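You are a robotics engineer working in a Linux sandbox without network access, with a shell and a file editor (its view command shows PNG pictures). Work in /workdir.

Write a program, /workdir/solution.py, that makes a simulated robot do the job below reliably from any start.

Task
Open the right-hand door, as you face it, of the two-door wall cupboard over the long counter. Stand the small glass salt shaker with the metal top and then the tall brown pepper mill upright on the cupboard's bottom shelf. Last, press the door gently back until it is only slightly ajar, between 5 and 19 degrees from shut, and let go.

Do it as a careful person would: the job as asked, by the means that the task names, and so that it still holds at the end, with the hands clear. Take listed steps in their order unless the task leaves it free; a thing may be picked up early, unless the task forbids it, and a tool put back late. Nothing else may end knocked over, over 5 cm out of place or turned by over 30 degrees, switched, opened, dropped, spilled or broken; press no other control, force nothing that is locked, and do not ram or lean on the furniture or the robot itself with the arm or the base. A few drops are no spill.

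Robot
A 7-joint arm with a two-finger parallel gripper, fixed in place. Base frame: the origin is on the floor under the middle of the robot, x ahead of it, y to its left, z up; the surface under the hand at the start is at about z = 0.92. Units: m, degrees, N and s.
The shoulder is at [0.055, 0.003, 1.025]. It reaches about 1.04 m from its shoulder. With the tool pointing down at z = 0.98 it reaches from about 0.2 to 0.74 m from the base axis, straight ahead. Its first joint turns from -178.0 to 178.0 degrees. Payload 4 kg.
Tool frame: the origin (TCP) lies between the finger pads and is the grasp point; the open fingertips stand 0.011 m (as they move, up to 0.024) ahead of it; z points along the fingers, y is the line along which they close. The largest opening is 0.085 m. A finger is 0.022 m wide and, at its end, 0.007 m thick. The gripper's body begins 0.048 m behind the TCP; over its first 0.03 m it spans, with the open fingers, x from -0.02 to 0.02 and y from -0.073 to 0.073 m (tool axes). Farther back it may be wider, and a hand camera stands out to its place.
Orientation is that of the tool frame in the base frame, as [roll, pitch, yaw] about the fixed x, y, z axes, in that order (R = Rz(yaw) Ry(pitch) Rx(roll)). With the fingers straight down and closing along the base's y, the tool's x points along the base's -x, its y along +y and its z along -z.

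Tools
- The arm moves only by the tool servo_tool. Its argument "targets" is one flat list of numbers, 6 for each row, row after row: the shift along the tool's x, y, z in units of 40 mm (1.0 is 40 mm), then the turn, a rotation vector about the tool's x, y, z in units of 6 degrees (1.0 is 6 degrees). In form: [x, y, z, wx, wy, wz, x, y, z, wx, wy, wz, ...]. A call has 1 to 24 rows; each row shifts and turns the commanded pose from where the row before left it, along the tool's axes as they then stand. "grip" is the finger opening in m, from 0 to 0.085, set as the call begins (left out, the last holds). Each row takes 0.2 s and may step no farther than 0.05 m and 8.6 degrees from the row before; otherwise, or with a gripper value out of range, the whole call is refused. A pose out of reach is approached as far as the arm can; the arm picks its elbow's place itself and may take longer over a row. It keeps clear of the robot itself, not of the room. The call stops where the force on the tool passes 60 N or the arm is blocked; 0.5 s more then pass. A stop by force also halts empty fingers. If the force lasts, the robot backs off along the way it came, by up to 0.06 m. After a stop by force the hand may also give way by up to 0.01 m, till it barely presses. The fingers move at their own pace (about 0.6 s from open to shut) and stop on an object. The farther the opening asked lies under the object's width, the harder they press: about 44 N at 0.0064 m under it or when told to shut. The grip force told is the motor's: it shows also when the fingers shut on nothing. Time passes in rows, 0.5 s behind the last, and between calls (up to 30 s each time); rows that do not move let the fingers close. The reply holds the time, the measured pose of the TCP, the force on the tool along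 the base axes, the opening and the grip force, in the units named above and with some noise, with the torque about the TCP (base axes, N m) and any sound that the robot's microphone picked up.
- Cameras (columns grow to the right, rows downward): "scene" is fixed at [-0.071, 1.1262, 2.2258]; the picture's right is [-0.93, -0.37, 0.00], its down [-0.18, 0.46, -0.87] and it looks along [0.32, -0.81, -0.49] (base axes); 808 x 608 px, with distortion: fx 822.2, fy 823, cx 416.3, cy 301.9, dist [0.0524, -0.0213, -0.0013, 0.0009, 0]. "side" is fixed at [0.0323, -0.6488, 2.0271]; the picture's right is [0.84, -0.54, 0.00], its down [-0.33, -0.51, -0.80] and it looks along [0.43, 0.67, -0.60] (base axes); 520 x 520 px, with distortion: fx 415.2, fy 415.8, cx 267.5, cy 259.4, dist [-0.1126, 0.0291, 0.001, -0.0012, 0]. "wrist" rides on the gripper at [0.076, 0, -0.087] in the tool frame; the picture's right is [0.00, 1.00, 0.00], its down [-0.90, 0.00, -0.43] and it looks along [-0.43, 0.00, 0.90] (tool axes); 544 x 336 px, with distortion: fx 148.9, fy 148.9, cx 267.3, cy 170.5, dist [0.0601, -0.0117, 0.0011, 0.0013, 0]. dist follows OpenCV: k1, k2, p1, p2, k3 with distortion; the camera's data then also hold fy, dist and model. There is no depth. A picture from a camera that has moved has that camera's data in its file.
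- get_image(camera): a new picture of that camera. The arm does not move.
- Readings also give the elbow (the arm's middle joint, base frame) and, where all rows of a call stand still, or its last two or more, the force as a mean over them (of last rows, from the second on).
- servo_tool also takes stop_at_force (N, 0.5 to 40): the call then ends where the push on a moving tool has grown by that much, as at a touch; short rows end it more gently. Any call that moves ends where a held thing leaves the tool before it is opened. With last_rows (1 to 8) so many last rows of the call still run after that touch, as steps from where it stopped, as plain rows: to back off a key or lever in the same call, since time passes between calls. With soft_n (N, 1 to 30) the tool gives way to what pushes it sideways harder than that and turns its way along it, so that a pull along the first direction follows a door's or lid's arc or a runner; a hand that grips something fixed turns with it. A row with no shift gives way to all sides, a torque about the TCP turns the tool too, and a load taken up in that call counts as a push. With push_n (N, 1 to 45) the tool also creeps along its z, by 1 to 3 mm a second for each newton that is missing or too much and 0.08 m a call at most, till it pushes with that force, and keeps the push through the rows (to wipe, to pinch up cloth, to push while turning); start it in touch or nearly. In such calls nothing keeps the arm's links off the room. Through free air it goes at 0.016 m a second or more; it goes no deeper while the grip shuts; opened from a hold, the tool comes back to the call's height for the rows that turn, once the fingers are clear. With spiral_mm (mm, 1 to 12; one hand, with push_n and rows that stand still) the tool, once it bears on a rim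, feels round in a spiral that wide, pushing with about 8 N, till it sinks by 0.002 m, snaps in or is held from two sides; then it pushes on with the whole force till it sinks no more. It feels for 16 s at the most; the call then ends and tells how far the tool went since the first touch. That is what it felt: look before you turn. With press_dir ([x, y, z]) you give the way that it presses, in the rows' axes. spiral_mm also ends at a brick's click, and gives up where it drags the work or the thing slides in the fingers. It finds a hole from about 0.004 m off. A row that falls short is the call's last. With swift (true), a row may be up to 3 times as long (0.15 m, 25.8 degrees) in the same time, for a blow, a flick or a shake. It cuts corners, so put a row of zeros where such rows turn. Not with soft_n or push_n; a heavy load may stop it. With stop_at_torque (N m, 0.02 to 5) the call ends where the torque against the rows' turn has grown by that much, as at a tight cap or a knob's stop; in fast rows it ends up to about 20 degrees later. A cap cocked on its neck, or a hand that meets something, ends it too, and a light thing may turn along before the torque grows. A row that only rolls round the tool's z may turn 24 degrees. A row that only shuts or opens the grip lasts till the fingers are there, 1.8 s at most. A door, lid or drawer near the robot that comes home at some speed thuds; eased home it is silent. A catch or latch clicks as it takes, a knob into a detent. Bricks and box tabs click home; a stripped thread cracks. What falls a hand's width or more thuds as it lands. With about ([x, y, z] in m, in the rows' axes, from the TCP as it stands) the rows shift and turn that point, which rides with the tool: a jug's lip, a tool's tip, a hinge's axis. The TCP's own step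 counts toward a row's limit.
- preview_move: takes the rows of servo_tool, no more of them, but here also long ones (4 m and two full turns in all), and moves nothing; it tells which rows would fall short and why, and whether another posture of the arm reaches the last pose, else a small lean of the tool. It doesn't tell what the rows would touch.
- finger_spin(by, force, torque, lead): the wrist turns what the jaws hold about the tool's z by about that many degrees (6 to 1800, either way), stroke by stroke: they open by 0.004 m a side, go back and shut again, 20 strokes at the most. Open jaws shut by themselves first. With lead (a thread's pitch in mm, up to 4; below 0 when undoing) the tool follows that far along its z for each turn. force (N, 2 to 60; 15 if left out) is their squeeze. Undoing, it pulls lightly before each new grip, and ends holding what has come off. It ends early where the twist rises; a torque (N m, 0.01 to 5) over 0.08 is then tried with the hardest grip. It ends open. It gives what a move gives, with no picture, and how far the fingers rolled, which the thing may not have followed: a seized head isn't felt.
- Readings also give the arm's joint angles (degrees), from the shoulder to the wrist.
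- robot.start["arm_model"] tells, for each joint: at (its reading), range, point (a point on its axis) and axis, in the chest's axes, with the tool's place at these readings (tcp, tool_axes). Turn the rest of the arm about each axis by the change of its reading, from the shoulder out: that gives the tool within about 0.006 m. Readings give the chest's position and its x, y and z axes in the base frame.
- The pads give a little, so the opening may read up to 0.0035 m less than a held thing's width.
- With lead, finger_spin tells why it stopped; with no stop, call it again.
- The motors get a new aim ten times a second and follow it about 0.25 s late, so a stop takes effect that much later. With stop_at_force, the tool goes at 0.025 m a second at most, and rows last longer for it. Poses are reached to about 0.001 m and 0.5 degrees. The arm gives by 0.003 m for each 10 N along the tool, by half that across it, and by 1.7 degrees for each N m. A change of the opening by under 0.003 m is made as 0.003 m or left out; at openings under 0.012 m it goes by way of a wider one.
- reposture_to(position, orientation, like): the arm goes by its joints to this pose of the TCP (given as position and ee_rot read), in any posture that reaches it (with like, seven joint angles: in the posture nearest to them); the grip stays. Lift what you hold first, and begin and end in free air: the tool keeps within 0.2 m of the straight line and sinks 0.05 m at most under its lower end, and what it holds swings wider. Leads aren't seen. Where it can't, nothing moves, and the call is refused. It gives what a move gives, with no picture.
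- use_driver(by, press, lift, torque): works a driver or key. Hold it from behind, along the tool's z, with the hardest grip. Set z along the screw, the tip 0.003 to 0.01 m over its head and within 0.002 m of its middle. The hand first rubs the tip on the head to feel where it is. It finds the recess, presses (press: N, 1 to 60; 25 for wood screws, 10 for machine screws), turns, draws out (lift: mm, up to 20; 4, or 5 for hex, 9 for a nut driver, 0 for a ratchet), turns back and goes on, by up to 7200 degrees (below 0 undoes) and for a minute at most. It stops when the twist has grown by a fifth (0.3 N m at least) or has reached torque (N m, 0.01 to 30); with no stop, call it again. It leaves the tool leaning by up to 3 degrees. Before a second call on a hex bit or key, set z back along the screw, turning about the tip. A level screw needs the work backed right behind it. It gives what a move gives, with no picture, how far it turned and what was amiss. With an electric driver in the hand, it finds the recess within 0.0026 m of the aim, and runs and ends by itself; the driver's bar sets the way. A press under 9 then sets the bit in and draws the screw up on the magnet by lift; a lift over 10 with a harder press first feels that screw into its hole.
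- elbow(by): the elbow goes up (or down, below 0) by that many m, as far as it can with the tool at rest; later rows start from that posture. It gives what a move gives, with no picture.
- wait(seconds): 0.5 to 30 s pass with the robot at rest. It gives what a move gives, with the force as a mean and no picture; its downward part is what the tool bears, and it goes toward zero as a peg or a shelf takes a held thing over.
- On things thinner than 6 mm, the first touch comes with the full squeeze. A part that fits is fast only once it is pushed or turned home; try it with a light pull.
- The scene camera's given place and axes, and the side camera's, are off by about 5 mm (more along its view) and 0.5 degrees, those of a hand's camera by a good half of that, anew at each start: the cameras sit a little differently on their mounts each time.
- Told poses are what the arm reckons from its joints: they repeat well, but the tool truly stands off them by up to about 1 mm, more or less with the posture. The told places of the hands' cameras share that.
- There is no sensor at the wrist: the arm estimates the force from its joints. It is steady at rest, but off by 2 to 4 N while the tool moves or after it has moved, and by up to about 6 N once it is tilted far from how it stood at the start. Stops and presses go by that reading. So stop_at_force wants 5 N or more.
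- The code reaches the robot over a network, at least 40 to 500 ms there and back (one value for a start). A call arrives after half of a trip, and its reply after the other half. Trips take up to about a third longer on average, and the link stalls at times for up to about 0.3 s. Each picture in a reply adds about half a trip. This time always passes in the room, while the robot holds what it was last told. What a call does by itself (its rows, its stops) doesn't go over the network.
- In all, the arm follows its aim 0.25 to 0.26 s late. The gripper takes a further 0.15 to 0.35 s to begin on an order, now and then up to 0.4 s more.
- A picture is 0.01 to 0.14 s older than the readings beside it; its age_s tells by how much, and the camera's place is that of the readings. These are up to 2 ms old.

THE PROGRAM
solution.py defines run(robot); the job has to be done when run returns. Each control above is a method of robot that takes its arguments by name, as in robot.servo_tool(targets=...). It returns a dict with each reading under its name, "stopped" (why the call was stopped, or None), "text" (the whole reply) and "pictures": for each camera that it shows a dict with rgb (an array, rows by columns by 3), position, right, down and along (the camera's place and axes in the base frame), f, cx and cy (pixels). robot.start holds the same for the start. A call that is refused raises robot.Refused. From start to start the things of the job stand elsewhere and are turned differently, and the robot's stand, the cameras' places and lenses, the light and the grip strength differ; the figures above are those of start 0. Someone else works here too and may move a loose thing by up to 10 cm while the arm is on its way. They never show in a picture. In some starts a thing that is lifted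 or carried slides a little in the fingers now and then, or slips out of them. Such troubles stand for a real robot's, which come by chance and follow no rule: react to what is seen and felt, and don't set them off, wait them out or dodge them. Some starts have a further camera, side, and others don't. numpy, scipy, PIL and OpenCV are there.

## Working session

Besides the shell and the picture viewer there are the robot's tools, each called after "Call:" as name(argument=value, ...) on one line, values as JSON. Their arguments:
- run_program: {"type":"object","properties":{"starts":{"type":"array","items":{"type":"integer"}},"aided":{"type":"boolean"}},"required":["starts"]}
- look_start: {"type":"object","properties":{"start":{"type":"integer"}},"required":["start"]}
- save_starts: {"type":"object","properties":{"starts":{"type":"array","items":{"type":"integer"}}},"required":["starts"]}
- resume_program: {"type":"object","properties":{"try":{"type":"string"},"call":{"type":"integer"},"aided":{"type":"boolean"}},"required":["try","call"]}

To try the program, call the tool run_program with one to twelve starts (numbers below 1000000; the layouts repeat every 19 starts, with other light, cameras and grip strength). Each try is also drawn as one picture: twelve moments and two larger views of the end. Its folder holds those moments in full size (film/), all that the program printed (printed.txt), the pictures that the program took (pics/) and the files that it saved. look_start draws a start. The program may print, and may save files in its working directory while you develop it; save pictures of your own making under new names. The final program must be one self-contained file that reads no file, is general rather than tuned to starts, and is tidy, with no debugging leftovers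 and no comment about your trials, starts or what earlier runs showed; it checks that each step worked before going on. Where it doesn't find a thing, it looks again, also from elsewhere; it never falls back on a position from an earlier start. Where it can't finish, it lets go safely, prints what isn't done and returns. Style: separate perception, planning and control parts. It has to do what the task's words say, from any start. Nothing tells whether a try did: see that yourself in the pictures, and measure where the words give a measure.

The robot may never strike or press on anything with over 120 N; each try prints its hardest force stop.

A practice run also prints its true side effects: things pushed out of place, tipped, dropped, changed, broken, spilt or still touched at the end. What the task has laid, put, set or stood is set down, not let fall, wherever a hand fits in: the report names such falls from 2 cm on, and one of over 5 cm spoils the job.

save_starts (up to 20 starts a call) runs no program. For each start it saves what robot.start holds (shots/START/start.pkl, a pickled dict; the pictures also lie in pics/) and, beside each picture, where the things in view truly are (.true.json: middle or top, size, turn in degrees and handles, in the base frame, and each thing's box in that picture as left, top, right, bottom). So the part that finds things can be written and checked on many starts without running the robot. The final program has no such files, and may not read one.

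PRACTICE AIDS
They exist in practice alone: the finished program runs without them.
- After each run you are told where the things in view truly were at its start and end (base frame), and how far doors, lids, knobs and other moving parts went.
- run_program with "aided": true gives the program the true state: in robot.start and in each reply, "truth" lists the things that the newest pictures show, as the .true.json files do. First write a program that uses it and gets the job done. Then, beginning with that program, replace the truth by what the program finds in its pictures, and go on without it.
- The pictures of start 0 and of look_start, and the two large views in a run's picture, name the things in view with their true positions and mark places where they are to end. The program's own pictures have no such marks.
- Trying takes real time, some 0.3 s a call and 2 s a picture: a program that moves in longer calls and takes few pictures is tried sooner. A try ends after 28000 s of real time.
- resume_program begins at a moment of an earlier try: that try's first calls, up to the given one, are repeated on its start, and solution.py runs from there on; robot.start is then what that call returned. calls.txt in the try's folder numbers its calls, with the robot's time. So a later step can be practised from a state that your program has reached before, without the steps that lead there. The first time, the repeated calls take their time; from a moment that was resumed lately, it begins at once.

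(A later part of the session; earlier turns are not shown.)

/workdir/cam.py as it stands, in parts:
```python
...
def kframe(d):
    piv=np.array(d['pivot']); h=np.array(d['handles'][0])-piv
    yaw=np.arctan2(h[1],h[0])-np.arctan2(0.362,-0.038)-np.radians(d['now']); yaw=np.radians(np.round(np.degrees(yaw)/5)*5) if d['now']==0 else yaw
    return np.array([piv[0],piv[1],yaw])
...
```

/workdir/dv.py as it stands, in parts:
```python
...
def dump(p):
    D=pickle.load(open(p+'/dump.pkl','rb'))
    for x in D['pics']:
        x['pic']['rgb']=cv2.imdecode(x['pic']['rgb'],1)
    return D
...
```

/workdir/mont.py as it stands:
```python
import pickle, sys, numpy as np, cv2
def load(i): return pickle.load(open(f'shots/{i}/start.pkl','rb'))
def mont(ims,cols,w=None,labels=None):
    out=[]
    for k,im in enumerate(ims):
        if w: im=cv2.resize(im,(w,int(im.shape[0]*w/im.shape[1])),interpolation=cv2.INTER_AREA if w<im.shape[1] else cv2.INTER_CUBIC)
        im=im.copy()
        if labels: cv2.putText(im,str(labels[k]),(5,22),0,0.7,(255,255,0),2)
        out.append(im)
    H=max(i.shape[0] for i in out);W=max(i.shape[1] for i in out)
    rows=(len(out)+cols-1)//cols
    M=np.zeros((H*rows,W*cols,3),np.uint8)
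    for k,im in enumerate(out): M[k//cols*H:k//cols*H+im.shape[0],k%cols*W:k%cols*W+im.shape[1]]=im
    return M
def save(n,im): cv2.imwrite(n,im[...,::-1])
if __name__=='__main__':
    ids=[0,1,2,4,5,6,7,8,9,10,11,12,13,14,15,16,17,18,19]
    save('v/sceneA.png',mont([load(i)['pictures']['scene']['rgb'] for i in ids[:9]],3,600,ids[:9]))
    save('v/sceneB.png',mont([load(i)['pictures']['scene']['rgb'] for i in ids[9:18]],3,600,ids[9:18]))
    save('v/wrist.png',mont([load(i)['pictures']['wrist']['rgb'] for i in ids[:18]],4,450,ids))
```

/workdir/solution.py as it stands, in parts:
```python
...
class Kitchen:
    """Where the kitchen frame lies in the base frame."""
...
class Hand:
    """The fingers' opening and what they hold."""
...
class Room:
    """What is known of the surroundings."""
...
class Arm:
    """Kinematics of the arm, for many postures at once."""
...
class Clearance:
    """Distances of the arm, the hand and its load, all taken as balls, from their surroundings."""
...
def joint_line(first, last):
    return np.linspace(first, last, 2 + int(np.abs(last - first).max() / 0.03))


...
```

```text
  83 wait t220 [0.7161, -0.2088, 1.5647] F [2.9, 2.5, 0.8] g 0.0484 24.4 [ -10   20   43   44  104  -53 -131]   mean force:[3.17, 2.8, 0.0]
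  84 servo t222 [0.7161, -0.2088, 1.5648] F [2.8, 2.3, 0.4] g 0.0703 0.1 [ -10   20   43   44  104  -53 -131]   mean force:[2.87, 2.35, 0.67]
  85 servo t227 [0.5472, -0.2119, 1.5803] F [1.3, 1.3, 1.1] g 0.0703 0.1 [  -7   -1   43   62  113  -58 -125]  
placed pepper mill door 87.9 [([0.716, -0.089, 1.522], 0), ([0.716, -0.209, 1.568], 0)]
want [ 0.7168 -0.208   1.478 ] pred [   8.1655   -1.5569   57.7338   63.4854  113.4348  -57.666  -124.4723]
  87 servo t229 [0.5476, -0.2119, 1.5802] F [1.3, 0.9, 1.0] g 0.0 21.1 [  -7   -1   43   62  113  -58 -125]   mean force:[1.29, 0.94, 1.09]
go Press 1.6059835157948648 [ 0.2398 -0.5163  0.237  -0.9058] 4
  88 repos t234 [0.2375, -0.1844, 1.7411] F [2.5, 1.9, 0.1] g 0.0 21.1 [  29  -31   63   49  118  -72 -122] dq 3 
  REFUSED reposture_to it found no way there; nothing moved
go Press 1.6059835157948648 [ 0.2398 -0.5163  0.237  -0.9058] 3
  REFUSED reposture_to it found no way there; nothing moved
go Press 1.6059835157948648 [ 0.2398 -0.5163  0.237  -0.9058] 5
  REFUSED reposture_to it found no way there; nothing moved
go Press 1.6059835157948648 [ 0.2398 -0.5163  0.237  -0.9058] 4
  REFUSED reposture_to it found no way there; nothing moved
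Traceback (most recent call last):
  File "solution.py", line 734, in run
    try: job(spy)
         ~~~^^^^^
  File "solution.py", line 789, in job
    dr.grip(0); m=Press(room,12*DEG); o=go(m,room,Hand(0.)); P=m.path(o.choice); look('press_far')
                                        ~~^^^^^^^^^^^^^^^^^
  File "solution.py", line 756, in go
    raise Trouble('go')
<run_path>.Trouble: go

start 46: the program ran to its end; ended at 194 s after 96 calls; force stops 0; side effects: none; picture: runs/007_start46/film.png
truly, at the start (base frame, m): right pantry cupboard door middle [0.627, 0.001, 1.818], turned to 0.0 degrees (shut 0.0, open 108.0); salt shaker middle [0.394, 0.115, 0.964], turned 3.0 degrees; pepper mill middle [0.333, -0.189, 1.01], turned -86.0 degrees; kitchen scale tare button middle [0.491, 0.087, 0.939], slid to -0.0 (shut 0.0, open 0.002); stoneware mixing bowl middle [0.59, -0.1, 0.977], turned -90.0 degrees; kitchen scale middle [0.575, 0.145, 0.929], turned -88.0 degrees; pepper top middle [0.522, 0.378, 0.944], turned -90.0 degrees; serving spoon middle [0.61, 0.278, 0.931], turned 2.0 degrees
truly, at the end (base frame, m): right pantry cupboard door middle [0.584, -0.002, 1.818], turned to 12.2 degrees (shut 0.0, open 108.0); salt shaker middle [0.718, 0.12, 1.522], turned 74.0 degrees; pepper mill middle [0.717, -0.046, 1.568], turned -125.0 degrees
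truly, parts that move: right pantry cupboard door turns from 0 (shut) to 108 (open) degrees: 0 at the start, 0 to 99.5 on the way, 12.2 at the end; kitchen scale tare button slides from 0 (shut) to 2 (open) mm: -0 at the start, -0 to -0 on the way, -0 at the end; left pantry cupboard door turns from 0 (shut) to 108 (open) degrees: 0 at the start, 0 to 0 on the way, 0 at the end; second prep unit drawer slides from 0 (shut) to 595 (open) mm: 0 at the start, 0 to 0 on the way, 0 at the end; dial turns from 0 (shut) to 355 (open) degrees: 0 at the start, 0 to 0 on the way, 0 at the end
he tool got
  76 wait t145 [0.7167, -0.0458, 1.5748] F [-4.2, -1.7, 1.5] g 0.0467 30.5 [-53  26 -84  48  34  37  -2]   mean force:[-4.14, -1.71, 1.48]
  77 servo t147 [0.7169, -0.0458, 1.5739] F [-3.7, -1.6, -0.7] g 0.07 0.1 [-53  26 -84  48  34  37  -2]   mean force:[-4.11, -1.55, 0.28]
  78 servo t152 [0.5499, -0.0742, 1.5808] F [-4.9, -1.1, -0.2] g 0.07 0.1 [-106   26 -128   67   26   39   -1]  
placed pepper mill door 99.5 [([0.718, 0.12, 1.522], 0), ([0.717, -0.046, 1.568], 0)]
want [ 0.7179 -0.047   1.478 ] pred [-107.274    25.9479 -128.062    68.5818   24.4003   37.4254    0.4903]
  80 servo t153 [0.5497, -0.0735, 1.5808] F [-3.8, -1.5, 0.6] g 0.0 28.3 [-106   26 -128   67   26   39   -1]   mean force:[-3.92, -1.55, 0.44]
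go Press 0.7660966728326231 [ 0.29   -0.2371  0.1769 -0.6118] 5
  81 repos t158 [0.4475, -0.0578, 1.5995] F [-3.6, -2.2, -0.1] g 0.0 28.2 [-117   30 -139   61   11   56    8] dq 2 
  82 repos t162 [0.1455, -0.0453, 1.6633] F [-3.0, -2.9, -1.5] g 0.0 28.7 [-145   32 -115   45  -70  103   45] dq 50 
go Press 0.7660966728326231 [ 0.29   -0.2371  0.1769 -0.6118] 6
  83 repos t165 [0.1665, -0.289, 1.5729] F [-4.9, -3.0, -0.6] g 0.0 28.1 [-122   50 -104   37  -46  102   52] dq 1 
  84 repos t166 [0.232, -0.3579, 1.5146] F [-4.4, -1.6, 0.1] g 0.0 28.1 [-108   60 -106   34  -36  101   52] dq 1 
  85 repos t167 [0.2559, -0.3661, 1.5017] F [-3.6, -3.5, -0.6] g 0.0 28.1 [-102   62 -108   32  -33  101   51] dq 1 
  86 repos t168 [0.2975, -0.3672, 1.4868] F [-5.6, -2.4, -0.7] g 0.0 28.4 [ -93   67 -112   31  -30  101   48] dq 2 
  87 repos t170 [0.3482, -0.3419, 1.4837] F [-3.8, -3.5, -1.1] g 0.0 28.2 [ -74   75 -126   29  -27  101   39] dq 3 
press_far door 99.5 [([0.718, 0.12, 1.522], 0), ([0.717, -0.046, 1.568], 0)]
  89 servo t176 [0.3282, -0.1775, 1.4832] F [-4.3, -1.8, -0.8] g 0.0 27.8 [ -94   81 -130   86  -29   58   61]  
  90 servo t181 [0.3923, -0.0141, 1.4835] F [-4.6, -3.5, -1.2] g 0.0 27.9 [ -86   77 -142  119  -30   -5   80]  
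  91 servo t186 [0.5301, 0.0802, 1.4844] F [-5.1, -1.7, 0.2] g 0.0 27.9 [ -58   61 -129  121  -12  -55   82]  
pressed door 12.2 [([0.718, 0.12, 1.522], 0), ([0.717, -0.046, 1.568], 0)]
  93 servo t188 [0.4482, 0.0627, 1.4837] F [-4.5, -1.4, -0.3] g 0.0 28.3 [ -69   59 -141  130  -22  -58   80]  
  94 wait t193 [0.4483, 0.0628, 1.4838] F [-4.2, -1.6, 0.1] g 0.0 28.0 [ -69   59 -141  130  -22  -58   80]   mean force:[-4.17, -1.62, -0.03]
end door 12.2 [([0.718, 0.12, 1.522], 0), ([0.717, -0.046, 1.568], 0)]

start 47: the program ran to its end; ended at 175 s after 86 calls; force stops 0; side effects: none; picture: runs/007_start47/film.png
truly, at the start (base frame, m): right pantry cupboard door middle [0.677, -0.349, 1.818], turned to 0.0 degrees (shut 0.0, open 108.0); salt shaker middle [0.261, -0.421, 0.964], turned -141.0 degrees; pepper mill middle [0.395, -0.614, 1.01], turned -150.0 degrees; pepper top middle [0.572, 0.028, 0.944], turned -90.0 degrees; hollowed pepper middle [0.615, 0.135, 0.964], turned -90.0 degrees; kitchen scale tare button middle [0.541, -0.263, 0.939], slid to -0.0 (shut 0.0, open 0.002); hollowed pepper middle [0.68, 0.035, 0.961], turned -53.0 degrees; kitchen scale middle [0.625, -0.205, 0.929], turned -88.0 degrees; serving spoon middle [0.66, -0.072, 0.931], turned 2.0 degrees; baking sheet middle [0.728, 0.132, 0.932], turned -90.0 degrees; hollowed pepper middle [0.76, 0.14, 0.963], turned -16.0 degrees
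truly, at the end (base frame, m): right pantry cupboard door middle [0.635, -0.352, 1.818], turned to 12.2 degrees (shut 0.0, open 108.0); salt shaker middle [0.753, -0.244, 1.522], turned -147.0 degrees; pepper mill middle [0.749, -0.36, 1.568], turned -164.0 degrees
truly, parts that move: right pantry cupboard door turns from 0 (shut) to 108 (open) degrees: 0 at the start, 0 to 79.5 on the way, 12.2 at the end; kitchen scale tare button slides from 0 (shut) to 2 (open) mm: -0 at the start, -0 to -0 on the way, -0 at the end; left pantry cupboard door turns from 0 (shut) to 108 (open) degrees: 0 at the start, 0 to 0 on the way, 0 at the end; dial turns from 0 (shut) to 355 (open) degrees: 0 at the start, 0 to 0 on the way, 0 at the end
ow 12: the force on the tool changed by as much as was asked; the commanded pose now lies on the row's line, as far along as the tool got stopped in row 12:the force on the tool changed by as much as was asked; the commanded pose now lies on the row's line, as far along as the tool got
  67 wait t129 [0.7481, -0.3594, 1.5643] F [-1.5, 1.3, 0.4] g 0.0483 34.4 [125 -34 122  32  19  30  13]   mean force:[-1.6, 0.8, 1.44]
  68 servo t131 [0.748, -0.3597, 1.5645] F [-1.0, 1.0, 0.5] g 0.0701 0.1 [125 -34 122  32  19  30  13]   mean force:[-1.17, 0.71, 0.57]
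  69 servo t135 [0.5986, -0.3208, 1.5803] F [-1.7, 2.0, 1.4] g 0.0701 0.0 [ 77 -20  89  62   4  25  17]  
placed pepper mill door 79.4 [([0.753, -0.244, 1.522], 0), ([0.749, -0.36, 1.568], 0)]
want [ 0.7482 -0.3608  1.478 ] pred [ 75.685  -18.2287  91.7017  62.6699  -4.3277  24.253   22.0981]
  71 servo t137 [0.5986, -0.3208, 1.5801] F [-1.6, 2.0, 1.9] g 0.0 28.0 [ 77 -20  89  62   4  25  16]   mean force:[-1.43, 2.05, 1.74]
go Press 1.9528800965248838 [ 0.29   -0.8228  0.1183 -1.0472] 6
  72 repos t141 [0.5613, -0.3372, 1.3716] F [-1.3, 1.2, 1.2] g 0.0 28.9 [ 70 -38  84  75  -6  41  44] dq 0 
  73 repos t142 [0.5483, -0.3448, 1.3431] F [-1.4, 0.8, 0.6] g 0.0 28.2 [ 69 -41  84  76  -6  44  46] dq 1 
  74 repos t143 [0.5122, -0.393, 1.2714] F [-1.2, 2.1, 0.7] g 0.0 27.8 [ 68 -46  89  77  -5  48  48] dq 2 
  75 repos t144 [0.4195, -0.4713, 1.1106] F [-1.5, 1.0, 1.4] g 0.0 28.4 [ 65 -57 103  76  -6  60  50] dq 2 
  76 repos t147 [0.4662, -0.5168, 1.3239] F [-1.9, 0.1, -0.1] g 0.0 28.1 [ 78 -64 107  52 -47  73  66] dq 4 
  77 repos t150 [0.3662, -0.5845, 1.4776] F [-1.8, 1.0, 1.0] g 0.0 28.3 [ 91 -71 112  30 -88  86  84] dq 6 
press_far door 79.4 [([0.753, -0.244, 1.522], 0), ([0.749, -0.36, 1.568], 0)]
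  79 servo t156 [0.3959, -0.445, 1.4776] F [-1.5, 0.6, 1.3] g 0.0 27.8 [ 78 -60 106  76 -96  82 118]  
  80 servo t161 [0.472, -0.3324, 1.4774] F [-2.0, 1.2, 0.5] g 0.0 27.6 [  82  -54  103   94 -108   78  144]  
  81 servo t167 [0.5856, -0.2682, 1.4775] F [-1.8, 1.3, 1.7] g 0.0 27.7 [ 100  -54  106   90 -117   75  162]  
pressed door 12.2 [([0.753, -0.244, 1.522], 0), ([0.749, -0.36, 1.568], 0)]
  83 servo t169 [0.5032, -0.2857, 1.4771] F [-2.2, 0.1, 0.9] g 0.0 28.2 [  87  -52  102  100 -116   78  159]  
  84 wait t174 [0.5033, -0.2856, 1.4769] F [-1.3, 0.6, 1.8] g 0.0 28.0 [  87  -52  102  100 -116   78  159]   mean force:[-1.24, 0.7, 1.69]
end door 12.2 [([0.753, -0.244, 1.522], 0), ([0.749, -0.36, 1.568], 0)]

start 48: the program crashed; ended at 66 s after 31 calls; force stops 0; side effects: none; picture: runs/007_start48/film.png
truly, at the start (base frame, m): right pantry cupboard door middle [0.627, 0.101, 1.818], turned to 0.0 degrees (shut 0.0, open 108.0); salt shaker middle [0.372, 0.252, 0.964], turned 20.0 degrees; pepper mill middle [0.293, 0.014, 1.01], turned 4.0 degrees; stoneware mixing bowl middle [0.59, 0.0, 0.977], turned -90.0 degrees; trivet middle [0.55, -0.25, 0.929], turned -82.0 degrees; dial middle [0.725, -0.18, 0.968], turned to 0.0 degrees (shut 0.0, open 355.0); kitchen timer middle [0.725, -0.18, 0.937], turned -105.0 degrees; kitchen scale tare button middle [0.491, 0.187, 0.939], slid to -0.0 (shut 0.0, open 0.002); lid middle [0.86, 0.0, 1.051], turned -98.0 degrees; measuring jug middle [0.55, -0.45, 0.992], turned -104.0 degrees; kitchen scale middle [0.575, 0.245, 0.929], turned -88.0 degrees; fragrant rice box middle [0.87, -0.14, 1.005], turned -85.0 degrees; tomato puree carton middle [0.86, 0.0, 0.986], turned -98.0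 degrees; lid middle [0.88, 0.095, 1.014], turned -74.0 degrees
truly, at the end (base frame, m): right pantry cupboard door middle [0.42, -0.121, 1.818], turned to 99.0 degrees (shut 0.0, open 108.0); salt shaker middle [0.372, 0.252, 0.964], turned 20.0 degrees; pepper mill middle [0.293, 0.014, 1.01], turned 4.0 degrees
truly, parts that move: right pantry cupboard door turns from 0 (shut) to 108 (open) degrees: 0 at the start, 0 to 99 on the way, 99 at the end; dial turns from 0 (shut) to 355 (open) degrees: 0 at the start, 0 to 0 on the way, 0 at the end; kitchen scale tare button slides from 0 (shut) to 2 (open) mm: -0 at the start, -0 to -0 on the way, -0 at the end; left pantry cupboard door turns from 0 (shut) to 108 (open) degrees: 0 at the start, 0 to 0 on the way, 0 at the end
5   13 -127]  
  13 servo t35 [0.3164, 0.107, 1.55] F [-0.8, 3.0, 4.1] g 0.0115 44.0 [  27  -45    9  110  126  -15 -124]  
  14 servo t39 [0.2577, -0.0377, 1.55] F [-1.2, 3.3, 5.7] g 0.0111 43.6 [  36  -56   32   99  137  -45 -126]  
  15 servo t43 [0.2655, -0.1936, 1.5499] F [-2.1, 1.7, 4.9] g 0.0115 44.2 [  56  -58   53   72  146  -71 -128]  
  16 servo t45 [0.2654, -0.1935, 1.5499] F [-0.8, 1.6, 0.4] g 0.0318 0.1 [  56  -58   53   73  146  -71 -128]   mean force:[-0.84, 1.6, 0.65]
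  17 servo t47 [0.2062, -0.2627, 1.5482] F [-0.6, 3.4, -0.4] g 0.0318 0.1 [  57  -60   55   58  149  -85 -134]  
opened door 99.0 [([0.372, 0.252, 0.964], 0), ([0.293, 0.014, 1.01], 0)]
pred [  57.4524  -60.7764   53.9381   57.5558  150.1406  -84.5217 -134.5918]
  20 servo t49 [0.2064, -0.2622, 1.5484] F [-0.7, 3.1, -0.5] g 0.0851 0.0 [  57  -60   55   58  149  -85 -134]   mean force:[-0.67, 3.08, -0.54]
go View 0.5113022958015345 [0.7444 0.8708 0.3077] 4
  21 repos t52 [0.1413, -0.1404, 1.5587] F [0.2, 1.1, 0.8] g 0.0851 0.0 [  41  -54   52   69  134  -89 -121] dq 10 
  22 repos t52 [0.1405, -0.1291, 1.5558] F [0.3, 0.3, -0.7] g 0.0851 0.0 [  38  -53   53   70  131  -91 -120] dq 13 
  23 repos t56 [0.2262, 0.1179, 1.1849] F [0.5, -0.6, -0.2] g 0.0851 0.0 [  -3  -42    4  116  152  -79 -132] dq 4 
survey salt shaker door 99.0 [([0.372, 0.252, 0.964], 0), ([0.293, 0.014, 1.01], 0)]
[(np.float64(3.2816173387201335), 0.24434609527920614), (np.float64(4.9660877174995), 0.13962634015954636)]
go Pick 1.2492157427827144 [-0.3406] 2
  26 repos t64 [0.1279, 0.355, 1.4255] F [2.0, 0.4, -1.8] g 0.0851 0.1 [ 23 -22   1 116  84 -82 -93] dq 2 
  REFUSED reposture_to it found no way there; nothing moved
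go Pick 1.2492157427827144 [-0.3406] 3
  REFUSED reposture_to it found no way there; nothing moved
go Pick 1.2492157427827144 [-0.3406] 3
  REFUSED reposture_to it found no way there; nothing moved
go Pick 1.2492157427827144 [-0.3406] 3
  REFUSED reposture_to it found no way there; nothing moved
Traceback (most recent call last):
  File "solution.py", line 734, in run
    try: job(spy)
         ~~~^^^^^
  File "solution.py", line 778, in job
    o=go(m,room,Hand(),op); look('pick_far '+it.name)
  File "solution.py", line 756, in go
    raise Trouble('go')
<run_path>.Trouble: go

start 49: the program ran to its end; ended at 214 s after 99 calls; force stops 0; side effects: none; picture: runs/007_start49/film.png
truly, at the start (base frame, m): right pantry cupboard door middle [0.627, 0.001, 1.818], turned to 0.0 degrees (shut 0.0, open 108.0); salt shaker middle [0.339, 0.338, 0.964], turned -89.0 degrees; pepper mill middle [0.36, 0.129, 1.01], turned 163.0 degrees; kitchen scale tare button middle [0.491, 0.087, 0.939], slid to -0.0 (shut 0.0, open 0.002); kitchen scale middle [0.575, 0.145, 0.929], turned -88.0 degrees; stoneware mixing bowl middle [0.59, -0.1, 0.977], turned -90.0 degrees; serving spoon middle [0.61, 0.278, 0.931], turned 2.0 degrees; pepper top middle [0.522, 0.378, 0.944], turned -90.0 degrees; hollowed pepper middle [0.63, 0.385, 0.961], turned -53.0 degrees; lid middle [0.868, 0.095, 1.014], turned -86.0 degrees; lid middle [0.88, 0.155, 1.014], turned -98.0 degrees; lid middle [0.86, -0.065, 1.051], turned -98.0 degrees; lid middle [0.88, 0.03, 1.014], turned -74.0 degrees; lid middle [0.865, 0.25, 1.201], turned -80.0 degrees; spice jar middle [0.868, 0.095, 0.97], turned -86.0 degrees; olive oil bottle middle [0.865, 0.25, 1.064], turned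 -80.0 degrees
truly, at the end (base frame, m): right pantry cupboard door middle [0.585, -0.002, 1.818], turned to 11.9 degrees (shut 0.0, open 108.0); salt shaker middle [0.719, 0.111, 1.522], turned -67.0 degrees; pepper mill middle [0.718, -0.05, 1.568], turned 70.0 degrees
truly, parts that move: right pantry cupboard door turns from 0 (shut) to 108 (open) degrees: 0 at the start, 0 to 102.3 on the way, 11.9 at the end; kitchen scale tare button slides from 0 (shut) to 2 (open) mm: -0 at the start, -0 to -0 on the way, -0 at the end; left pantry cupboard door turns from 0 (shut) to 108 (open) degrees: 0 at the start, 0 to 0 on the way, 0 at the end; top prep unit drawer slides from 0 (shut) to 595 (open) mm: 0 at the start, 0 to 0 on the way, 0 at the end; second prep unit drawer slides from 0 (shut) to 595 (open) mm: 0 at the start, 0 to 0 on the way, 0 at the end
3  96  53  34  34  -6]   mean force:[-0.83, -0.52, 1.7]
  81 servo t166 [0.7183, -0.0497, 1.5681] F [0.3, -0.4, 4.2] g 0.0476 33.0 [119 -22  95  55  34  33  -6]  stopped in row 8: the force on the tool changed by as much as was asked; the commanded pose now lies on the row's line, as far along as the tool got stopped in row 8:the force on the tool changed by as much as was asked; the commanded pose now lies on the row's line, as far along as the tool got
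  82 wait t167 [0.7183, -0.0497, 1.568] F [0.3, -0.2, 4.2] g 0.0476 33.6 [119 -22  95  55  34  33  -6]   mean force:[0.3, -0.29, 4.21]
  83 servo t169 [0.7183, -0.0497, 1.5682] F [-0.3, -0.1, 4.0] g 0.0708 0.1 [120 -22  95  54  34  34  -6]   mean force:[-0.24, -0.1, 3.91]
  84 servo t174 [0.5479, -0.066, 1.5795] F [-0.4, 0.6, 4.1] g 0.0708 0.1 [ 63 -24  42  72  30  38  -9]  
placed pepper mill door 100.8 [([0.719, 0.111, 1.522], 0), ([0.718, -0.05, 1.568], 0)]
want [ 0.7185 -0.0499  1.478 ] pred [ 62.4895 -24.21    42.3881  72.2624  29.315   36.9029  -7.9999]
  86 servo t176 [0.5479, -0.066, 1.5795] F [-0.3, 0.7, 4.2] g 0.0 30.1 [ 64 -24  42  72  30  38  -9]   mean force:[-0.31, 0.75, 4.26]
go Press 0.8961645832467385 [ 0.2692 -0.4562  0.0891 -0.5439] 6
  87 repos t184 [0.1967, -0.1292, 1.6997] F [1.4, 0.0, 2.8] g 0.0 30.4 [ 29 -38  56  60 -64  77  46] dq 97 
go Press 1.2315455276301661 [ 0.2565 -0.5474  0.2611 -0.5421] 4
  88 repos t186 [0.1638, -0.2953, 1.6567] F [2.7, 2.5, 5.1] g 0.0 30.3 [ 48 -49  73  52 -63  83  47] dq 1 
  89 repos t187 [0.2427, -0.3625, 1.579] F [1.5, -0.2, 5.0] g 0.0 30.9 [ 67 -56  86  46 -63  92  53] dq 3 
  90 repos t189 [0.3825, -0.3368, 1.4845] F [2.2, 0.7, 3.3] g 0.0 30.5 [ 91 -64  91  41 -56  99  61] dq 0 
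press_far door 102.3 [([0.719, 0.111, 1.522], 0), ([0.718, -0.05, 1.568], 0)]
  92 servo t195 [0.3599, -0.1843, 1.4839] F [2.3, -0.1, 3.6] g 0.0 30.4 [ 66 -54  82  89 -66  77  89]  
  93 servo t200 [0.416, -0.038, 1.4828] F [1.4, 0.3, 3.2] g 0.0 30.8 [ 55 -41  64 116 -97  54 124]  
  94 servo t206 [0.5385, 0.0479, 1.4818] F [1.2, -1.1, 3.3] g 0.0 30.5 [  56  -15   59  119 -140   57  152]  
pressed door 11.9 [([0.719, 0.111, 1.522], 0), ([0.718, -0.05, 1.568], 0)]
  96 servo t208 [0.4556, 0.0305, 1.4817] F [2.1, 0.0, 4.0] g 0.0 30.7 [  42  -29   43  127 -138   49  155]  
  97 wait t213 [0.456, 0.0304, 1.482] F [1.7, 0.2, 4.3] g 0.0 30.9 [  42  -28   43  127 -138   49  155]   mean force:[1.71, 0.22, 4.28]
end door 11.9 [([0.719, 0.111, 1.522], 0), ([0.718, -0.05, 1.568], 0)]

start 50: the program crashed; ended at 58 s after 30 calls; force stops 0; side effects: none; picture: runs/007_start50/film.png
truly, at the start (base frame, m): right pantry cupboard door middle [0.727, 0.301, 1.818], turned to 0.0 degrees (shut 0.0, open 108.0); salt shaker middle [0.34, 0.475, 0.964], turned -1.0 degrees; pepper mill middle [0.516, 0.249, 1.01], turned 160.0 degrees; trivet middle [0.65, -0.05, 0.929], turned -82.0 degrees; stoneware mixing bowl middle [0.69, 0.2, 0.977], turned -90.0 degrees; measuring jug middle [0.65, -0.25, 0.992], turned -104.0 degrees
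truly, at the end (base frame, m): right pantry cupboard door middle [0.52, 0.075, 1.818], turned to 100.1 degrees (shut 0.0, open 108.0); salt shaker middle [0.34, 0.475, 0.964], turned -1.0 degrees; pepper mill middle [0.516, 0.249, 1.01], turned 160.0 degrees
truly, parts that move: right pantry cupboard door turns from 0 (shut) to 108 (open) degrees: 0 at the start, 0 to 100.1 on the way, 100.1 at the end; dial turns from 0 (shut) to 355 (open) degrees: 0 at the start, 0 to 0 on the way, 0 at the end; left pantry cupboard door turns from 0 (shut) to 108 (open) degrees: 0 at the start, 0 to 0 on the way, 0 at the end; kitchen scale tare button slides from 0 (shut) to 2 (open) mm: -0 at the start, -0 to -0 on the way, -0 at the end
18 -129]  
  13 servo t34 [0.3682, 0.0002, 1.5496] F [-10.6, -0.2, 0.5] g 0.0115 33.1 [  91  -58   49   78  152  -59 -128]  
  14 servo t36 [0.3683, -0.0001, 1.5496] F [-4.1, 1.1, 0.3] g 0.032 0.0 [  91  -58   49   78  152  -59 -128]   mean force:[-4.19, 1.07, 0.29]
  15 servo t39 [0.3503, -0.0871, 1.5494] F [-3.3, 0.1, 2.3] g 0.032 0.1 [  89  -60   51   68  154  -72 -132]  
opened door 100.1 [([0.34, 0.475, 0.964], 0), ([0.516, 0.249, 1.01], 0)]
pred [  89.9265  -61.5222   47.7667   68.267   157.0453  -70.6046 -134.2258]
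  18 servo t41 [0.3503, -0.0866, 1.5496] F [-3.3, -0.1, 2.2] g 0.0851 0.2 [  89  -60   51   68  153  -72 -132]   mean force:[-3.34, -0.16, 2.21]
go View 0.7204701654737781 [1.1828 0.829  0.3145] 4
  19 repos t44 [0.2417, 0.031, 1.5493] F [-3.0, -2.4, 2.4] g 0.0851 0.1 [  39  -36   51   84  114  -88 -113] dq 37 
go View 0.7204701654737781 [1.1828 0.829  0.3145] 5
  20 repos t46 [0.2214, 0.0887, 1.5482] F [-0.9, -3.3, 1.3] g 0.0851 0.1 [  38  -34   45   86  112  -88 -116] dq 1 
  21 repos t47 [0.2261, 0.1265, 1.5244] F [-1.7, -2.2, 1.4] g 0.0851 0.1 [  37  -33   40   88  113  -87 -118] dq 2 
  22 repos t48 [0.2561, 0.2305, 1.3837] F [-0.3, -0.9, 0.9] g 0.0851 0.0 [  33  -28   22   99  128  -75 -125] dq 3 
  23 repos t50 [0.2595, 0.2786, 1.1817] F [-0.9, -0.1, 1.7] g 0.0851 0.1 [  28  -24   -4  114  150  -57 -134] dq 5 
survey salt shaker door 100.1 [([0.34, 0.475, 0.964], 0), ([0.516, 0.249, 1.01], 0)]
[(np.float64(5.8586902430884695), 0.05235987755982989)]
go Pick 1.169103783637465 [0.2614] 2
  26 repos t57 [0.0445, 0.4637, 1.3056] F [-2.1, -1.6, 1.2] g 0.0851 0.1 [ 44  -6  -8 115  89 -69 -96] dq 0 
  REFUSED reposture_to it found no way there; nothing moved
go Pick 1.169103783637465 [0.2614] 3
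  REFUSED reposture_to it found no way there; nothing moved
go Pick 1.169103783637465 [0.2614] 3
  REFUSED reposture_to it found no way there; nothing moved
go Pick 1.169103783637465 [0.2614] 3
  REFUSED reposture_to it found no way there; nothing moved
Traceback (most recent call last):
  File "solution.py", line 734, in run
    try: job(spy)
         ~~~^^^^^
  File "solution.py", line 778, in job
    o=go(m,room,Hand(),op); look('pick_far '+it.name)
  File "solution.py", line 756, in go
    raise Trouble('go')
<run_path>.Trouble: go

start 51: the program ran to its end; ended at 189 s after 95 calls; force stops 0; side effects: none; picture: runs/007_start51/film.png
truly, at the start (base frame, m): right pantry cupboard door middle [0.655, 0.302, 1.818], turned to 0.0 degrees (shut 0.0, open 108.0); salt shaker middle [0.56, 0.074, 0.964], turned -63.0 degrees; pepper mill middle [0.397, -0.028, 1.01], turned -140.0 degrees; kitchen scale tare button middle [0.498, 0.267, 0.939], slid to -0.0 (shut 0.0, open 0.002); stoneware mixing bowl middle [0.7, 0.205, 0.977], turned -45.0 degrees
truly, at the end (base frame, m): right pantry cupboard door middle [0.626, 0.27, 1.818], turned to 12.4 degrees (shut 0.0, open 108.0); salt shaker middle [0.618, 0.422, 1.522], turned -92.0 degrees; pepper mill middle [0.729, 0.356, 1.568], turned -166.0 degrees
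truly, parts that move: right pantry cupboard door turns from 0 (shut) to 108 (open) degrees: 0 at the start, 0 to 88.8 on the way, 12.4 at the end; kitchen scale tare button slides from 0 (shut) to 2 (open) mm: -0 at the start, -0 to -0 on the way, -0 at the end; left pantry cupboard door turns from 0 (shut) to 108 (open) degrees: 0 at the start, 0 to 0 on the way, 0 at the end; dial turns from 0 (shut) to 355 (open) degrees: 0 at the start, 0 to 0 on the way, 0 at the end
[-0.2, 0.1, 0.2] g 0.0484 23.6 [  34   25   28   40  119  -33 -139]  stopped in row 15: the force on the tool changed by as much as was asked; the commanded pose now lies on the row's line, as far along as the tool got stopped in row 15:the force on the tool changed by as much as was asked; the commanded pose now lies on the row's line, as far along as the tool got
  77 wait t144 [0.728, 0.3543, 1.563] F [-0.4, 1.3, 1.6] g 0.0484 23.7 [  34   25   28   40  119  -34 -138]   mean force:[-0.13, 0.75, 0.95]
  78 servo t146 [0.7281, 0.3543, 1.5629] F [-0.4, 0.7, 1.6] g 0.0705 0.0 [  34   25   28   40  119  -34 -138]   mean force:[-0.4, 0.8, 1.56]
  79 servo t151 [0.5948, 0.2505, 1.579] F [-0.7, 2.5, -0.3] g 0.0705 0.1 [  37    0   25   68  123  -32 -129]  
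placed pepper mill door 88.8 [([0.618, 0.422, 1.522], 0), ([0.729, 0.356, 1.568], 0)]
want [0.7294 0.3553 1.478 ] pred [  35.6913    0.0032   24.0507   67.9793  123.199   -31.6907 -129.0294]
  81 servo t152 [0.5948, 0.25, 1.5794] F [-0.1, 2.6, -0.5] g 0.0 20.1 [  37    0   25   68  123  -32 -129]   mean force:[-0.08, 2.63, -0.53]
go Press 1.300691860322933 [ 0.2894 -0.387   0.083  -1.0472] 3
  82 repos t157 [0.381, 0.1905, 1.7505] F [-0.2, -0.1, 1.3] g 0.0 20.4 [  56  -16   39   59  115  -48 -126] dq 5 
  83 repos t159 [0.2931, -0.0016, 1.8018] F [0.2, 0.7, 0.4] g 0.0 20.5 [  84  -34   58   51  112  -61 -124] dq 3 
  84 repos t161 [0.3877, -0.1707, 1.7281] F [-0.6, -0.8, 1.5] g 0.0 19.4 [ 109  -52   71   42  112  -73 -122] dq 1 
  85 repos t163 [0.5804, -0.178, 1.5565] F [-1.9, -1.3, 1.6] g 0.0 19.6 [ 134  -69   86   33  109  -86 -121] dq 0 
  86 repos t165 [0.6422, -0.1121, 1.4779] F [-2.3, -2.2, 0.2] g 0.0 20.3 [ 143  -75   91   31  108  -92 -118] dq 1 
press_far door 88.8 [([0.618, 0.422, 1.522], 0), ([0.729, 0.356, 1.568], 0)]
  88 servo t171 [0.5415, 0.0032, 1.4767] F [-1.2, 0.5, -0.2] g 0.0 20.9 [126 -70  86  82 101 -75 -76]  
  89 servo t176 [0.4981, 0.1514, 1.4758] F [0.4, -1.0, -1.3] g 0.0 20.2 [132 -65  83 107  77 -62 -25]  
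  90 servo t181 [0.5325, 0.2936, 1.4748] F [-0.2, -0.8, -0.4] g 0.0 20.2 [154 -60  90 104  54 -68  14]  
pressed door 12.4 [([0.618, 0.422, 1.522], 0), ([0.729, 0.356, 1.568], 0)]
  92 servo t183 [0.4865, 0.2233, 1.4746] F [1.5, 0.7, 0.8] g 0.0 19.8 [140 -58  85 116  52 -70  13]  
  93 wait t189 [0.487, 0.2234, 1.4743] F [1.6, 0.7, 0.6] g 0.0 20.3 [140 -58  85 116  53 -70  13]   mean force:[1.56, 0.69, 0.61]
end door 12.4 [([0.618, 0.422, 1.522], 0), ([0.729, 0.356, 1.568], 0)]
```

```bash
cd /workdir && cat > t10.py <<'EOF'
import pickle,glob,numpy as np,sys
np.set_printoptions(precision=3,suppress=True,linewidth=220)
from solution import *
for p in sorted(glob.glob('runs/007_*')):
    D=pickle.load(open(p+'/dump.pkl','rb'))
    out=[]
    for x in D['pics']:
        if x['cam']!='wrist': continue
        t=x['tag'].split(' ',1)
        if t[0] in('gripped','lifted','carried','over','placed','pick_at'):
            T=x['truth'][t[1]]; r=x['reading']; R=Rotation.from_euler('xyz',r['ee_rot'],degrees=True).as_matrix()
            d=(np.array(T['centre'])-r['position'])@R*1000
            if t[0] in('gripped','lifted','carried','over'): out.append('%s %s t%d g%.1f'%(t[0][:4],np.round(d).astype(int),T['tilt'],r['finger_gap']*1000))
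        if t[0]=='placed' or t[0]=='lost': print(p[-2:],t[-1][:4],'%.0fN'%r['finger_force'] if 0 else '',' | '.join(out)); out=[]
EOF
python t10.py; grep -c MOVED runs/007_*/printed.txt; cat runs/007_start39/calls.txt | tail -8 | cut -c1-300
```

```text
39 lost  grip [-8  0  2] t0 g37.6 | lift [-8  0  2] t0 g37.6
40 salt  grip [-8  0  2] t0 g37.1 | lift [-7  0  2] t0 g37.1 | carr [-12   0   2] t0 g36.4 | over [-12  -2   1] t0 g36.4
40 lost  grip [5 0 0] t0 g48.6 | lift [-39  -1  -2] t2 g45.5
42 salt  grip [-7  0  3] t0 g37.5 | lift [-8 -1  3] t0 g37.5 | carr [-7 -1  2] t1 g37.5 | over [-7 -1  2] t0 g37.5
42 pepp  grip [4 0 0] t0 g48.5 | lift [4 0 0] t0 g48.5 | carr [4 0 0] t0 g48.5 | over [ 4  0 -1] t0 g48.5
43 lost  grip [-8  0  2] t0 g37.1 | lift [-116    7   27] t33 g37.1
44 salt  grip [-7  0  0] t0 g37.6 | lift [-8  0  0] t0 g37.6 | carr [-7  0  0] t0 g37.6 | over [-7  0  0] t1 g37.6
44 pepp  grip [4 0 0] t0 g48.0 | lift [5 0 0] t0 g48.0 | carr [ 4  0 -1] t1 g48.0 | over [4 0 1] t0 g48.0
45 salt  grip [-7 -1  3] t0 g37.5 | lift [-7  0  2] t0 g37.5 | carr [-7 -1  3] t0 g37.5 | over [-6  0  1] t0 g37.5
45 pepp  grip [ 4 -1 -1] t0 g48.4 | lift [ 5 -1  0] t0 g48.4 | carr [4 0 0] t0 g48.4 | over [ 3  0 -1] t0 g48.4
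46 salt  grip [-8  0  2] t0 g37.6 | lift [-8  0  2] t0 g37.6 | carr [-13   1   3] t1 g36.4 | over [-13   1   2] t1 g36.4
46 pepp  grip [5 0 0] t0 g48.5 | lift [5 1 0] t0 g48.5 | carr [-7  0  1] t0 g46.7 | over [-7  1  1] t0 g46.7
47 salt  grip [-7  0  1] t0 g37.1 | lift [-7  0  2] t0 g37.1 | carr [-8  1  1] t0 g37.1 | over [-8  0  1] t1 g37.1
47 pepp  grip [4 0 1] t0 g48.3 | lift [5 0 1] t0 g48.3 | carr [3 0 1] t0 g48.3 | over [4 0 1] t1 g48.3
49 salt  grip [-7  1  2] t0 g37.2 | lift [-8  1  2] t1 g37.2 | carr [-8  1  2] t1 g37.2 | over [-8  0  2] t0 g37.2
49 pepp  grip [5 0 0] t0 g48.4 | lift [ 6 -1  1] t0 g48.4 | carr [0 0 1] t0 g47.6 | over [0 1 0] t0 g47.6
51 salt  grip [-7  0  2] t0 g37.2 | lift [-7  0  2] t0 g37.2 | carr [-8  0  2] t0 g37.2 | over [-8  0  3] t0 g37.2
51 pepp  grip [5 1 2] t0 g48.4 | lift [5 0 2] t0 g48.4 | carr [4 0 2] t0 g48.4 | over [5 0 2] t0 g48.4
runs/007_start39/printed.txt:0
runs/007_start40/printed.txt:0
runs/007_start42/printed.txt:0
runs/007_start43/printed.txt:0
runs/007_start44/printed.txt:0
runs/007_start45/printed.txt:0
runs/007_start46/printed.txt:0
runs/007_start47/printed.txt:0
runs/007_start48/printed.txt:0
runs/007_start49/printed.txt:0
runs/007_start50/printed.txt:0
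runs/007_start51/printed.txt:0
31 69.3 s get_image
32 71.4 s servo_tool
33 71.7 s get_image
34 74.5 s servo_tool
35 74.7 s get_image
36 78.5 s reposture_to
37 78.8 s get_image
38 79.2 s get_image
```

```bash
cd /workdir && cat > t11.py <<'EOF'
import pickle,glob,numpy as np,sys,re,json
np.set_printoptions(precision=3,suppress=True,linewidth=220)
from solution import *
from cam import kframe
rows=[]
for p in sorted(glob.glob('runs/007_*')):
    D=pickle.load(open(p+'/dump.pkl','rb'))
    st=D['pics'][0]['reading']; arm=Arm(st); k=kframe(D['pics'][0]['truth']['right pantry cupboard door']); K=Kitchen(*k)
    q=np.radians(st['joint angles']); door=0
    pics={x['call']:x for x in D['pics']}
    for i,(n,kw,o) in enumerate(D['log']):
        if i+1 in pics: door=np.radians(pics[i+1]['truth']['right pantry cupboard door']['now'])
        if n=='reposture_to' and not o['stopped']:
            like=np.radians(kw['like']); res=np.radians(o['joint angles'])
            cl=Clearance(arm,Room(K,door),Hand())
            rows.append((p[-2:],i+1,q,like,res,cl,o['t']-t))
        if 'joint angles' in o: q=np.radians(o['joint angles'])
        t=o.get('t',0) if 't' in o else t
print(len(rows))
dq=np.array([np.degrees(np.abs(r[3]-r[4]).max()) for r in rows]); print(np.percentile(dq,[10,25,50,75,90,95]))
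for r,d in zip(rows,dq):
    if d>9:
        g=r[5](joint_line(r[2],r[3])); ge=g[-1]; gr=r[5](r[4][None])[0]
        print(r[0],r[1],'from',np.degrees(r[2]).round().astype(int),'like',np.degrees(r[3]).round().astype(int),'got',np.degrees(r[4]).round().astype(int),'min %.3f b%d end %.3f got %.3f'%(g.min(),g.min(0).argmin(),ge.min(),gr.min()))
EOF
sed -i 's/q=np.radians(st\[.joint angles.\]); door=0/q=np.radians(st["joint angles"]); door=0; t=0/' t11.py; python t11.py; grep -n "refus" runs/007_start48/calls.txt | cut -c1-400; tail -3 runs/007_start48/calls.txt | cut -c1-400
```

```text
279
[ 0.4376  0.8293  2.0643  5.4206 12.2555 37.9268]
39 5 from [  49    1  -32   98  110   84 -101] like [  44   -2   -5   88  107   43 -100] got [ 32  -2 -15  87 106  43 -99] min 0.068 b5 end 0.082 got 0.077
40 29 from [ 82 -89  69 120  19  54  59] like [ 83 -97  77 120  23  51  64] got [ 82 -88  86 121   9  48  80] min 0.058 b26 end 0.058 got 0.058
42 21 from [  68  -57   64   41  151  -93 -134] like [  23  -52   19   89  151  -82 -142] got [   8  -48   26   90  138  -91 -128] min 0.042 b11 end 0.115 got 0.116
42 56 from [ -7 -63  22 108   0  98  31] like [ 56 -88  87 106  -1  89  88] got [ 56 -79  97 106  -7  90 100] min 0.084 b26 end 0.084 got 0.084
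42 66 from [ 58 -72  85 123 -18  71  96] like [ 36 -44  48 108 -35  53  70] got [ 23 -35  52 108 -50  64  84] min 0.033 b28 end 0.033 got 0.033
42 81 from [ 38 -24  30  58 -24  48  23] like [ 58 -41  38  49 -32  62  30] got [ 48 -35  52  50 -57  70  38] min 0.030 b17 end 0.030 got 0.030
43 1 from [-124  -34  -66   90  -32  103 -126] like [-113  -57  -22   88  -68   99  -62] got [-85 -43 -40  87 -37  70 -84] min 0.093 b12 end 0.134 got 0.001
43 2 from [-85 -43 -40  87 -37  70 -84] like [-93 -62  -9  87 -71  82 -41] got [-53 -46 -38  86 -10  48 -82] min 0.001 b1 end 0.062 got -0.114
43 13 from [  1 -37 -22 117  40 -10 -55] like [  1 -32 -27 113  54  -3 -66] got [  2 -32 -26 114  42  -3 -53] min 0.036 b7 end 0.036 got 0.039
43 30 from [  56  -66   42   78  151  -67 -135] like [  49  -66   32   85  120  -32 -108] got [   9  -23   83   86   53 -100 -114] min 0.079 b12 end 0.172 got 0.143
43 37 from [ 26 -60  30 110  -4  97  47] like [ 30 -69   2  96   3  84  35] got [ -7 -60  30  97 -29  95  79] min 0.119 b11 end 0.119 got 0.120
43 39 from [ -8 -69  22  84 -29  98  80] like [ -6 -77   6  69 -25 100  72] got [ 32 -55 -64  68  39 106  16] min 0.034 b12 end 0.043 got 0.042
43 40 from [ 32 -55 -64  68  39 106  16] like [ 27 -59 -69  73  35 101  11] got [ 28 -52 -82  72  44 108   2] min 0.039 b12 end 0.048 got 0.049
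43 41 from [ 28 -52 -82  72  44 108   2] like [ 20 -62 -73  79  30  96  -1] got [ 21 -53 -88  79  41 104 -12] min 0.041 b11 end 0.043 got 0.043
43 42 from [ 21 -53 -88  79  41 104 -12] like [ 10 -66 -76  88  23  91 -20] got [ 12 -58 -87  88  31  96 -30] min 0.040 b11 end 0.045 got 0.046
44 6 from [  24    3  -59  100  113   88 -103] like [  45   -1  -20   96  116   65 -106] got [  24    0  -40   96  116   65 -106] min 0.082 b3 end 0.082 got 0.080
44 24 from [  75  -60   61   50  151  -84 -130] like [  66  -61   46   65  116  -39 -101] got [  51  -37   88   66   68  -74 -100] min 0.080 b12 end 0.197 got 0.197
44 25 from [  51  -37   88   66   68  -74 -100] like [ 38 -42  74  77  49 -32 -61] got [ 34 -29  92  77  47 -44 -79] min 0.197 b12 end 0.263 got 0.240
44 27 from [ 24 -46  61  88  30  10 -22] like [ 11 -50  47  99  11  53  18] got [  4 -44  51  99  -3  52  30] min 0.182 b16 end 0.182 got 0.169
44 32 from [ 26 -26  25 111 -49  38  42] like [ 54   2  16 112 -88 -19  27] got [ 44   2   7 112 -88 -20  27] min 0.066 b3 end 0.066 got 0.070
44 65 from [  44  -69   25  115 -156  -77   -9] like [  49  -86   50  113 -159  -61  -56] got [  33  -33  104  114  -44   81 -158] min 0.192 b16 end 0.192 got 0.192
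45 3 from [  9 -33   1 107  32  41 -72] like [ -2 -53  -4 119  26   7 -28] got [ 66 -45 -11 119  96  73 -78] min 0.115 b9 end 0.115 got 0.095
45 5 from [ 60 -56   2 112  74  52 -50] like [ 60 -67  14 106  54  37 -23] got [-12 -34  42 107  99 -69 -94] min 0.174 b0 end 0.174 got 0.106
45 25 from [ 39 -57  72  70  54  -2 -39] like [ 27 -59  52  89  24  48   6] got [ 23 -55  57  89  13  45  14] min 0.052 b18 end 0.059 got 0.059
45 39 from [ 85 -79  71 124   1  62  72] like [ 97 -54  50  86  37  67  25] got [ 88 -46  60  86  18  60  39] min 0.053 b11 end 0.083 got 0.087
45 51 from [102 -39  36  56  68  75 -12] like [ 62 -56  37  82  47  86   9] got [ 45 -44  52  83  21  72  29] min 0.035 b28 end 0.035 got 0.036
45 55 from [ 40 -64  40  95  43  91   7] like [ 51 -98  73  86  17  73  72] got [ 53 -68 119  86 -30  79 114] min 0.081 b26 end 0.081 got 0.081
45 71 from [  61  -77   13   66  -84  -66 -157] like [  56  -74  -18   58  -47  -98 -158] got [  75  -39 -105   57   53  -97 -106] min 0.161 b0 end 0.173 got 0.184
45 77 from [  -3   -2   42   57   99  -75 -129] like [   4   -1   54   63  113  -58 -125] got [  -8   -1   43   63  112  -59 -125] min 0.077 b12 end 0.086 got 0.086
46 29 from [-100  -36 -144   93   28   96 -133] like [ -92  -45 -155   95   40   95 -138] got [ -87  -47 -146   94   36   92 -134] min 0.032 b1 end 0.032 got 0.003
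46 82 from [-117   30 -139   61   11   56    8] like [-124   44 -151   46  -21   85   30] got [-145   32 -115   45  -70  103   45] min 0.042 b10 end 0.115 got 0.115
47 59 from [ 68 -64 127  69 -55  62 115] like [ 69 -45  85  78 -14  47  59] got [ 68 -41  91  78 -23  49  65] min 0.036 b9 end 0.038 got 0.035
48 3 from [ 17 -24 -11 108  27  38 -73] like [  7 -44 -16 120   2  -6 -13] got [ 68 -36  -7 120 106  52 -98] min 0.074 b8 end 0.074 got 0.082
48 21 from [  57  -60   55   58  149  -85 -134] like [  46  -59   44   69  144  -84 -127] got [  41  -54   52   69  134  -89 -121] min 0.036 b11 end 0.037 got 0.037
48 22 from [  41  -54   52   69  134  -89 -121] like [  45  -58   43   70  144  -84 -127] got [  38  -53   53   70  131  -91 -120] min 0.036 b11 end 0.037 got 0.037
49 3 from [ 16 -26 -24 109 -50   1  90] like [ 28 -42 -15 123 -72 -30  69] got [116 -35   4 124 -66 -98  95] min 0.068 b7 end 0.078 got 0.096
49 87 from [ 64 -24  42  72  30  38  -9] like [ 73 -55   2  59  32  63  -2] got [ 29 -38  56  60 -64  77  46] min 0.042 b19 end 0.042 got 0.042
50 19 from [  89  -60   51   68  153  -72 -132] like [  66  -54   33   84  152  -62 -137] got [  39  -36   51   84  114  -88 -113] min 0.035 b11 end 0.035 got 0.035
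24 55.6 s get_image
25 55.7 s get_image
26 64.5 s reposture_to
```

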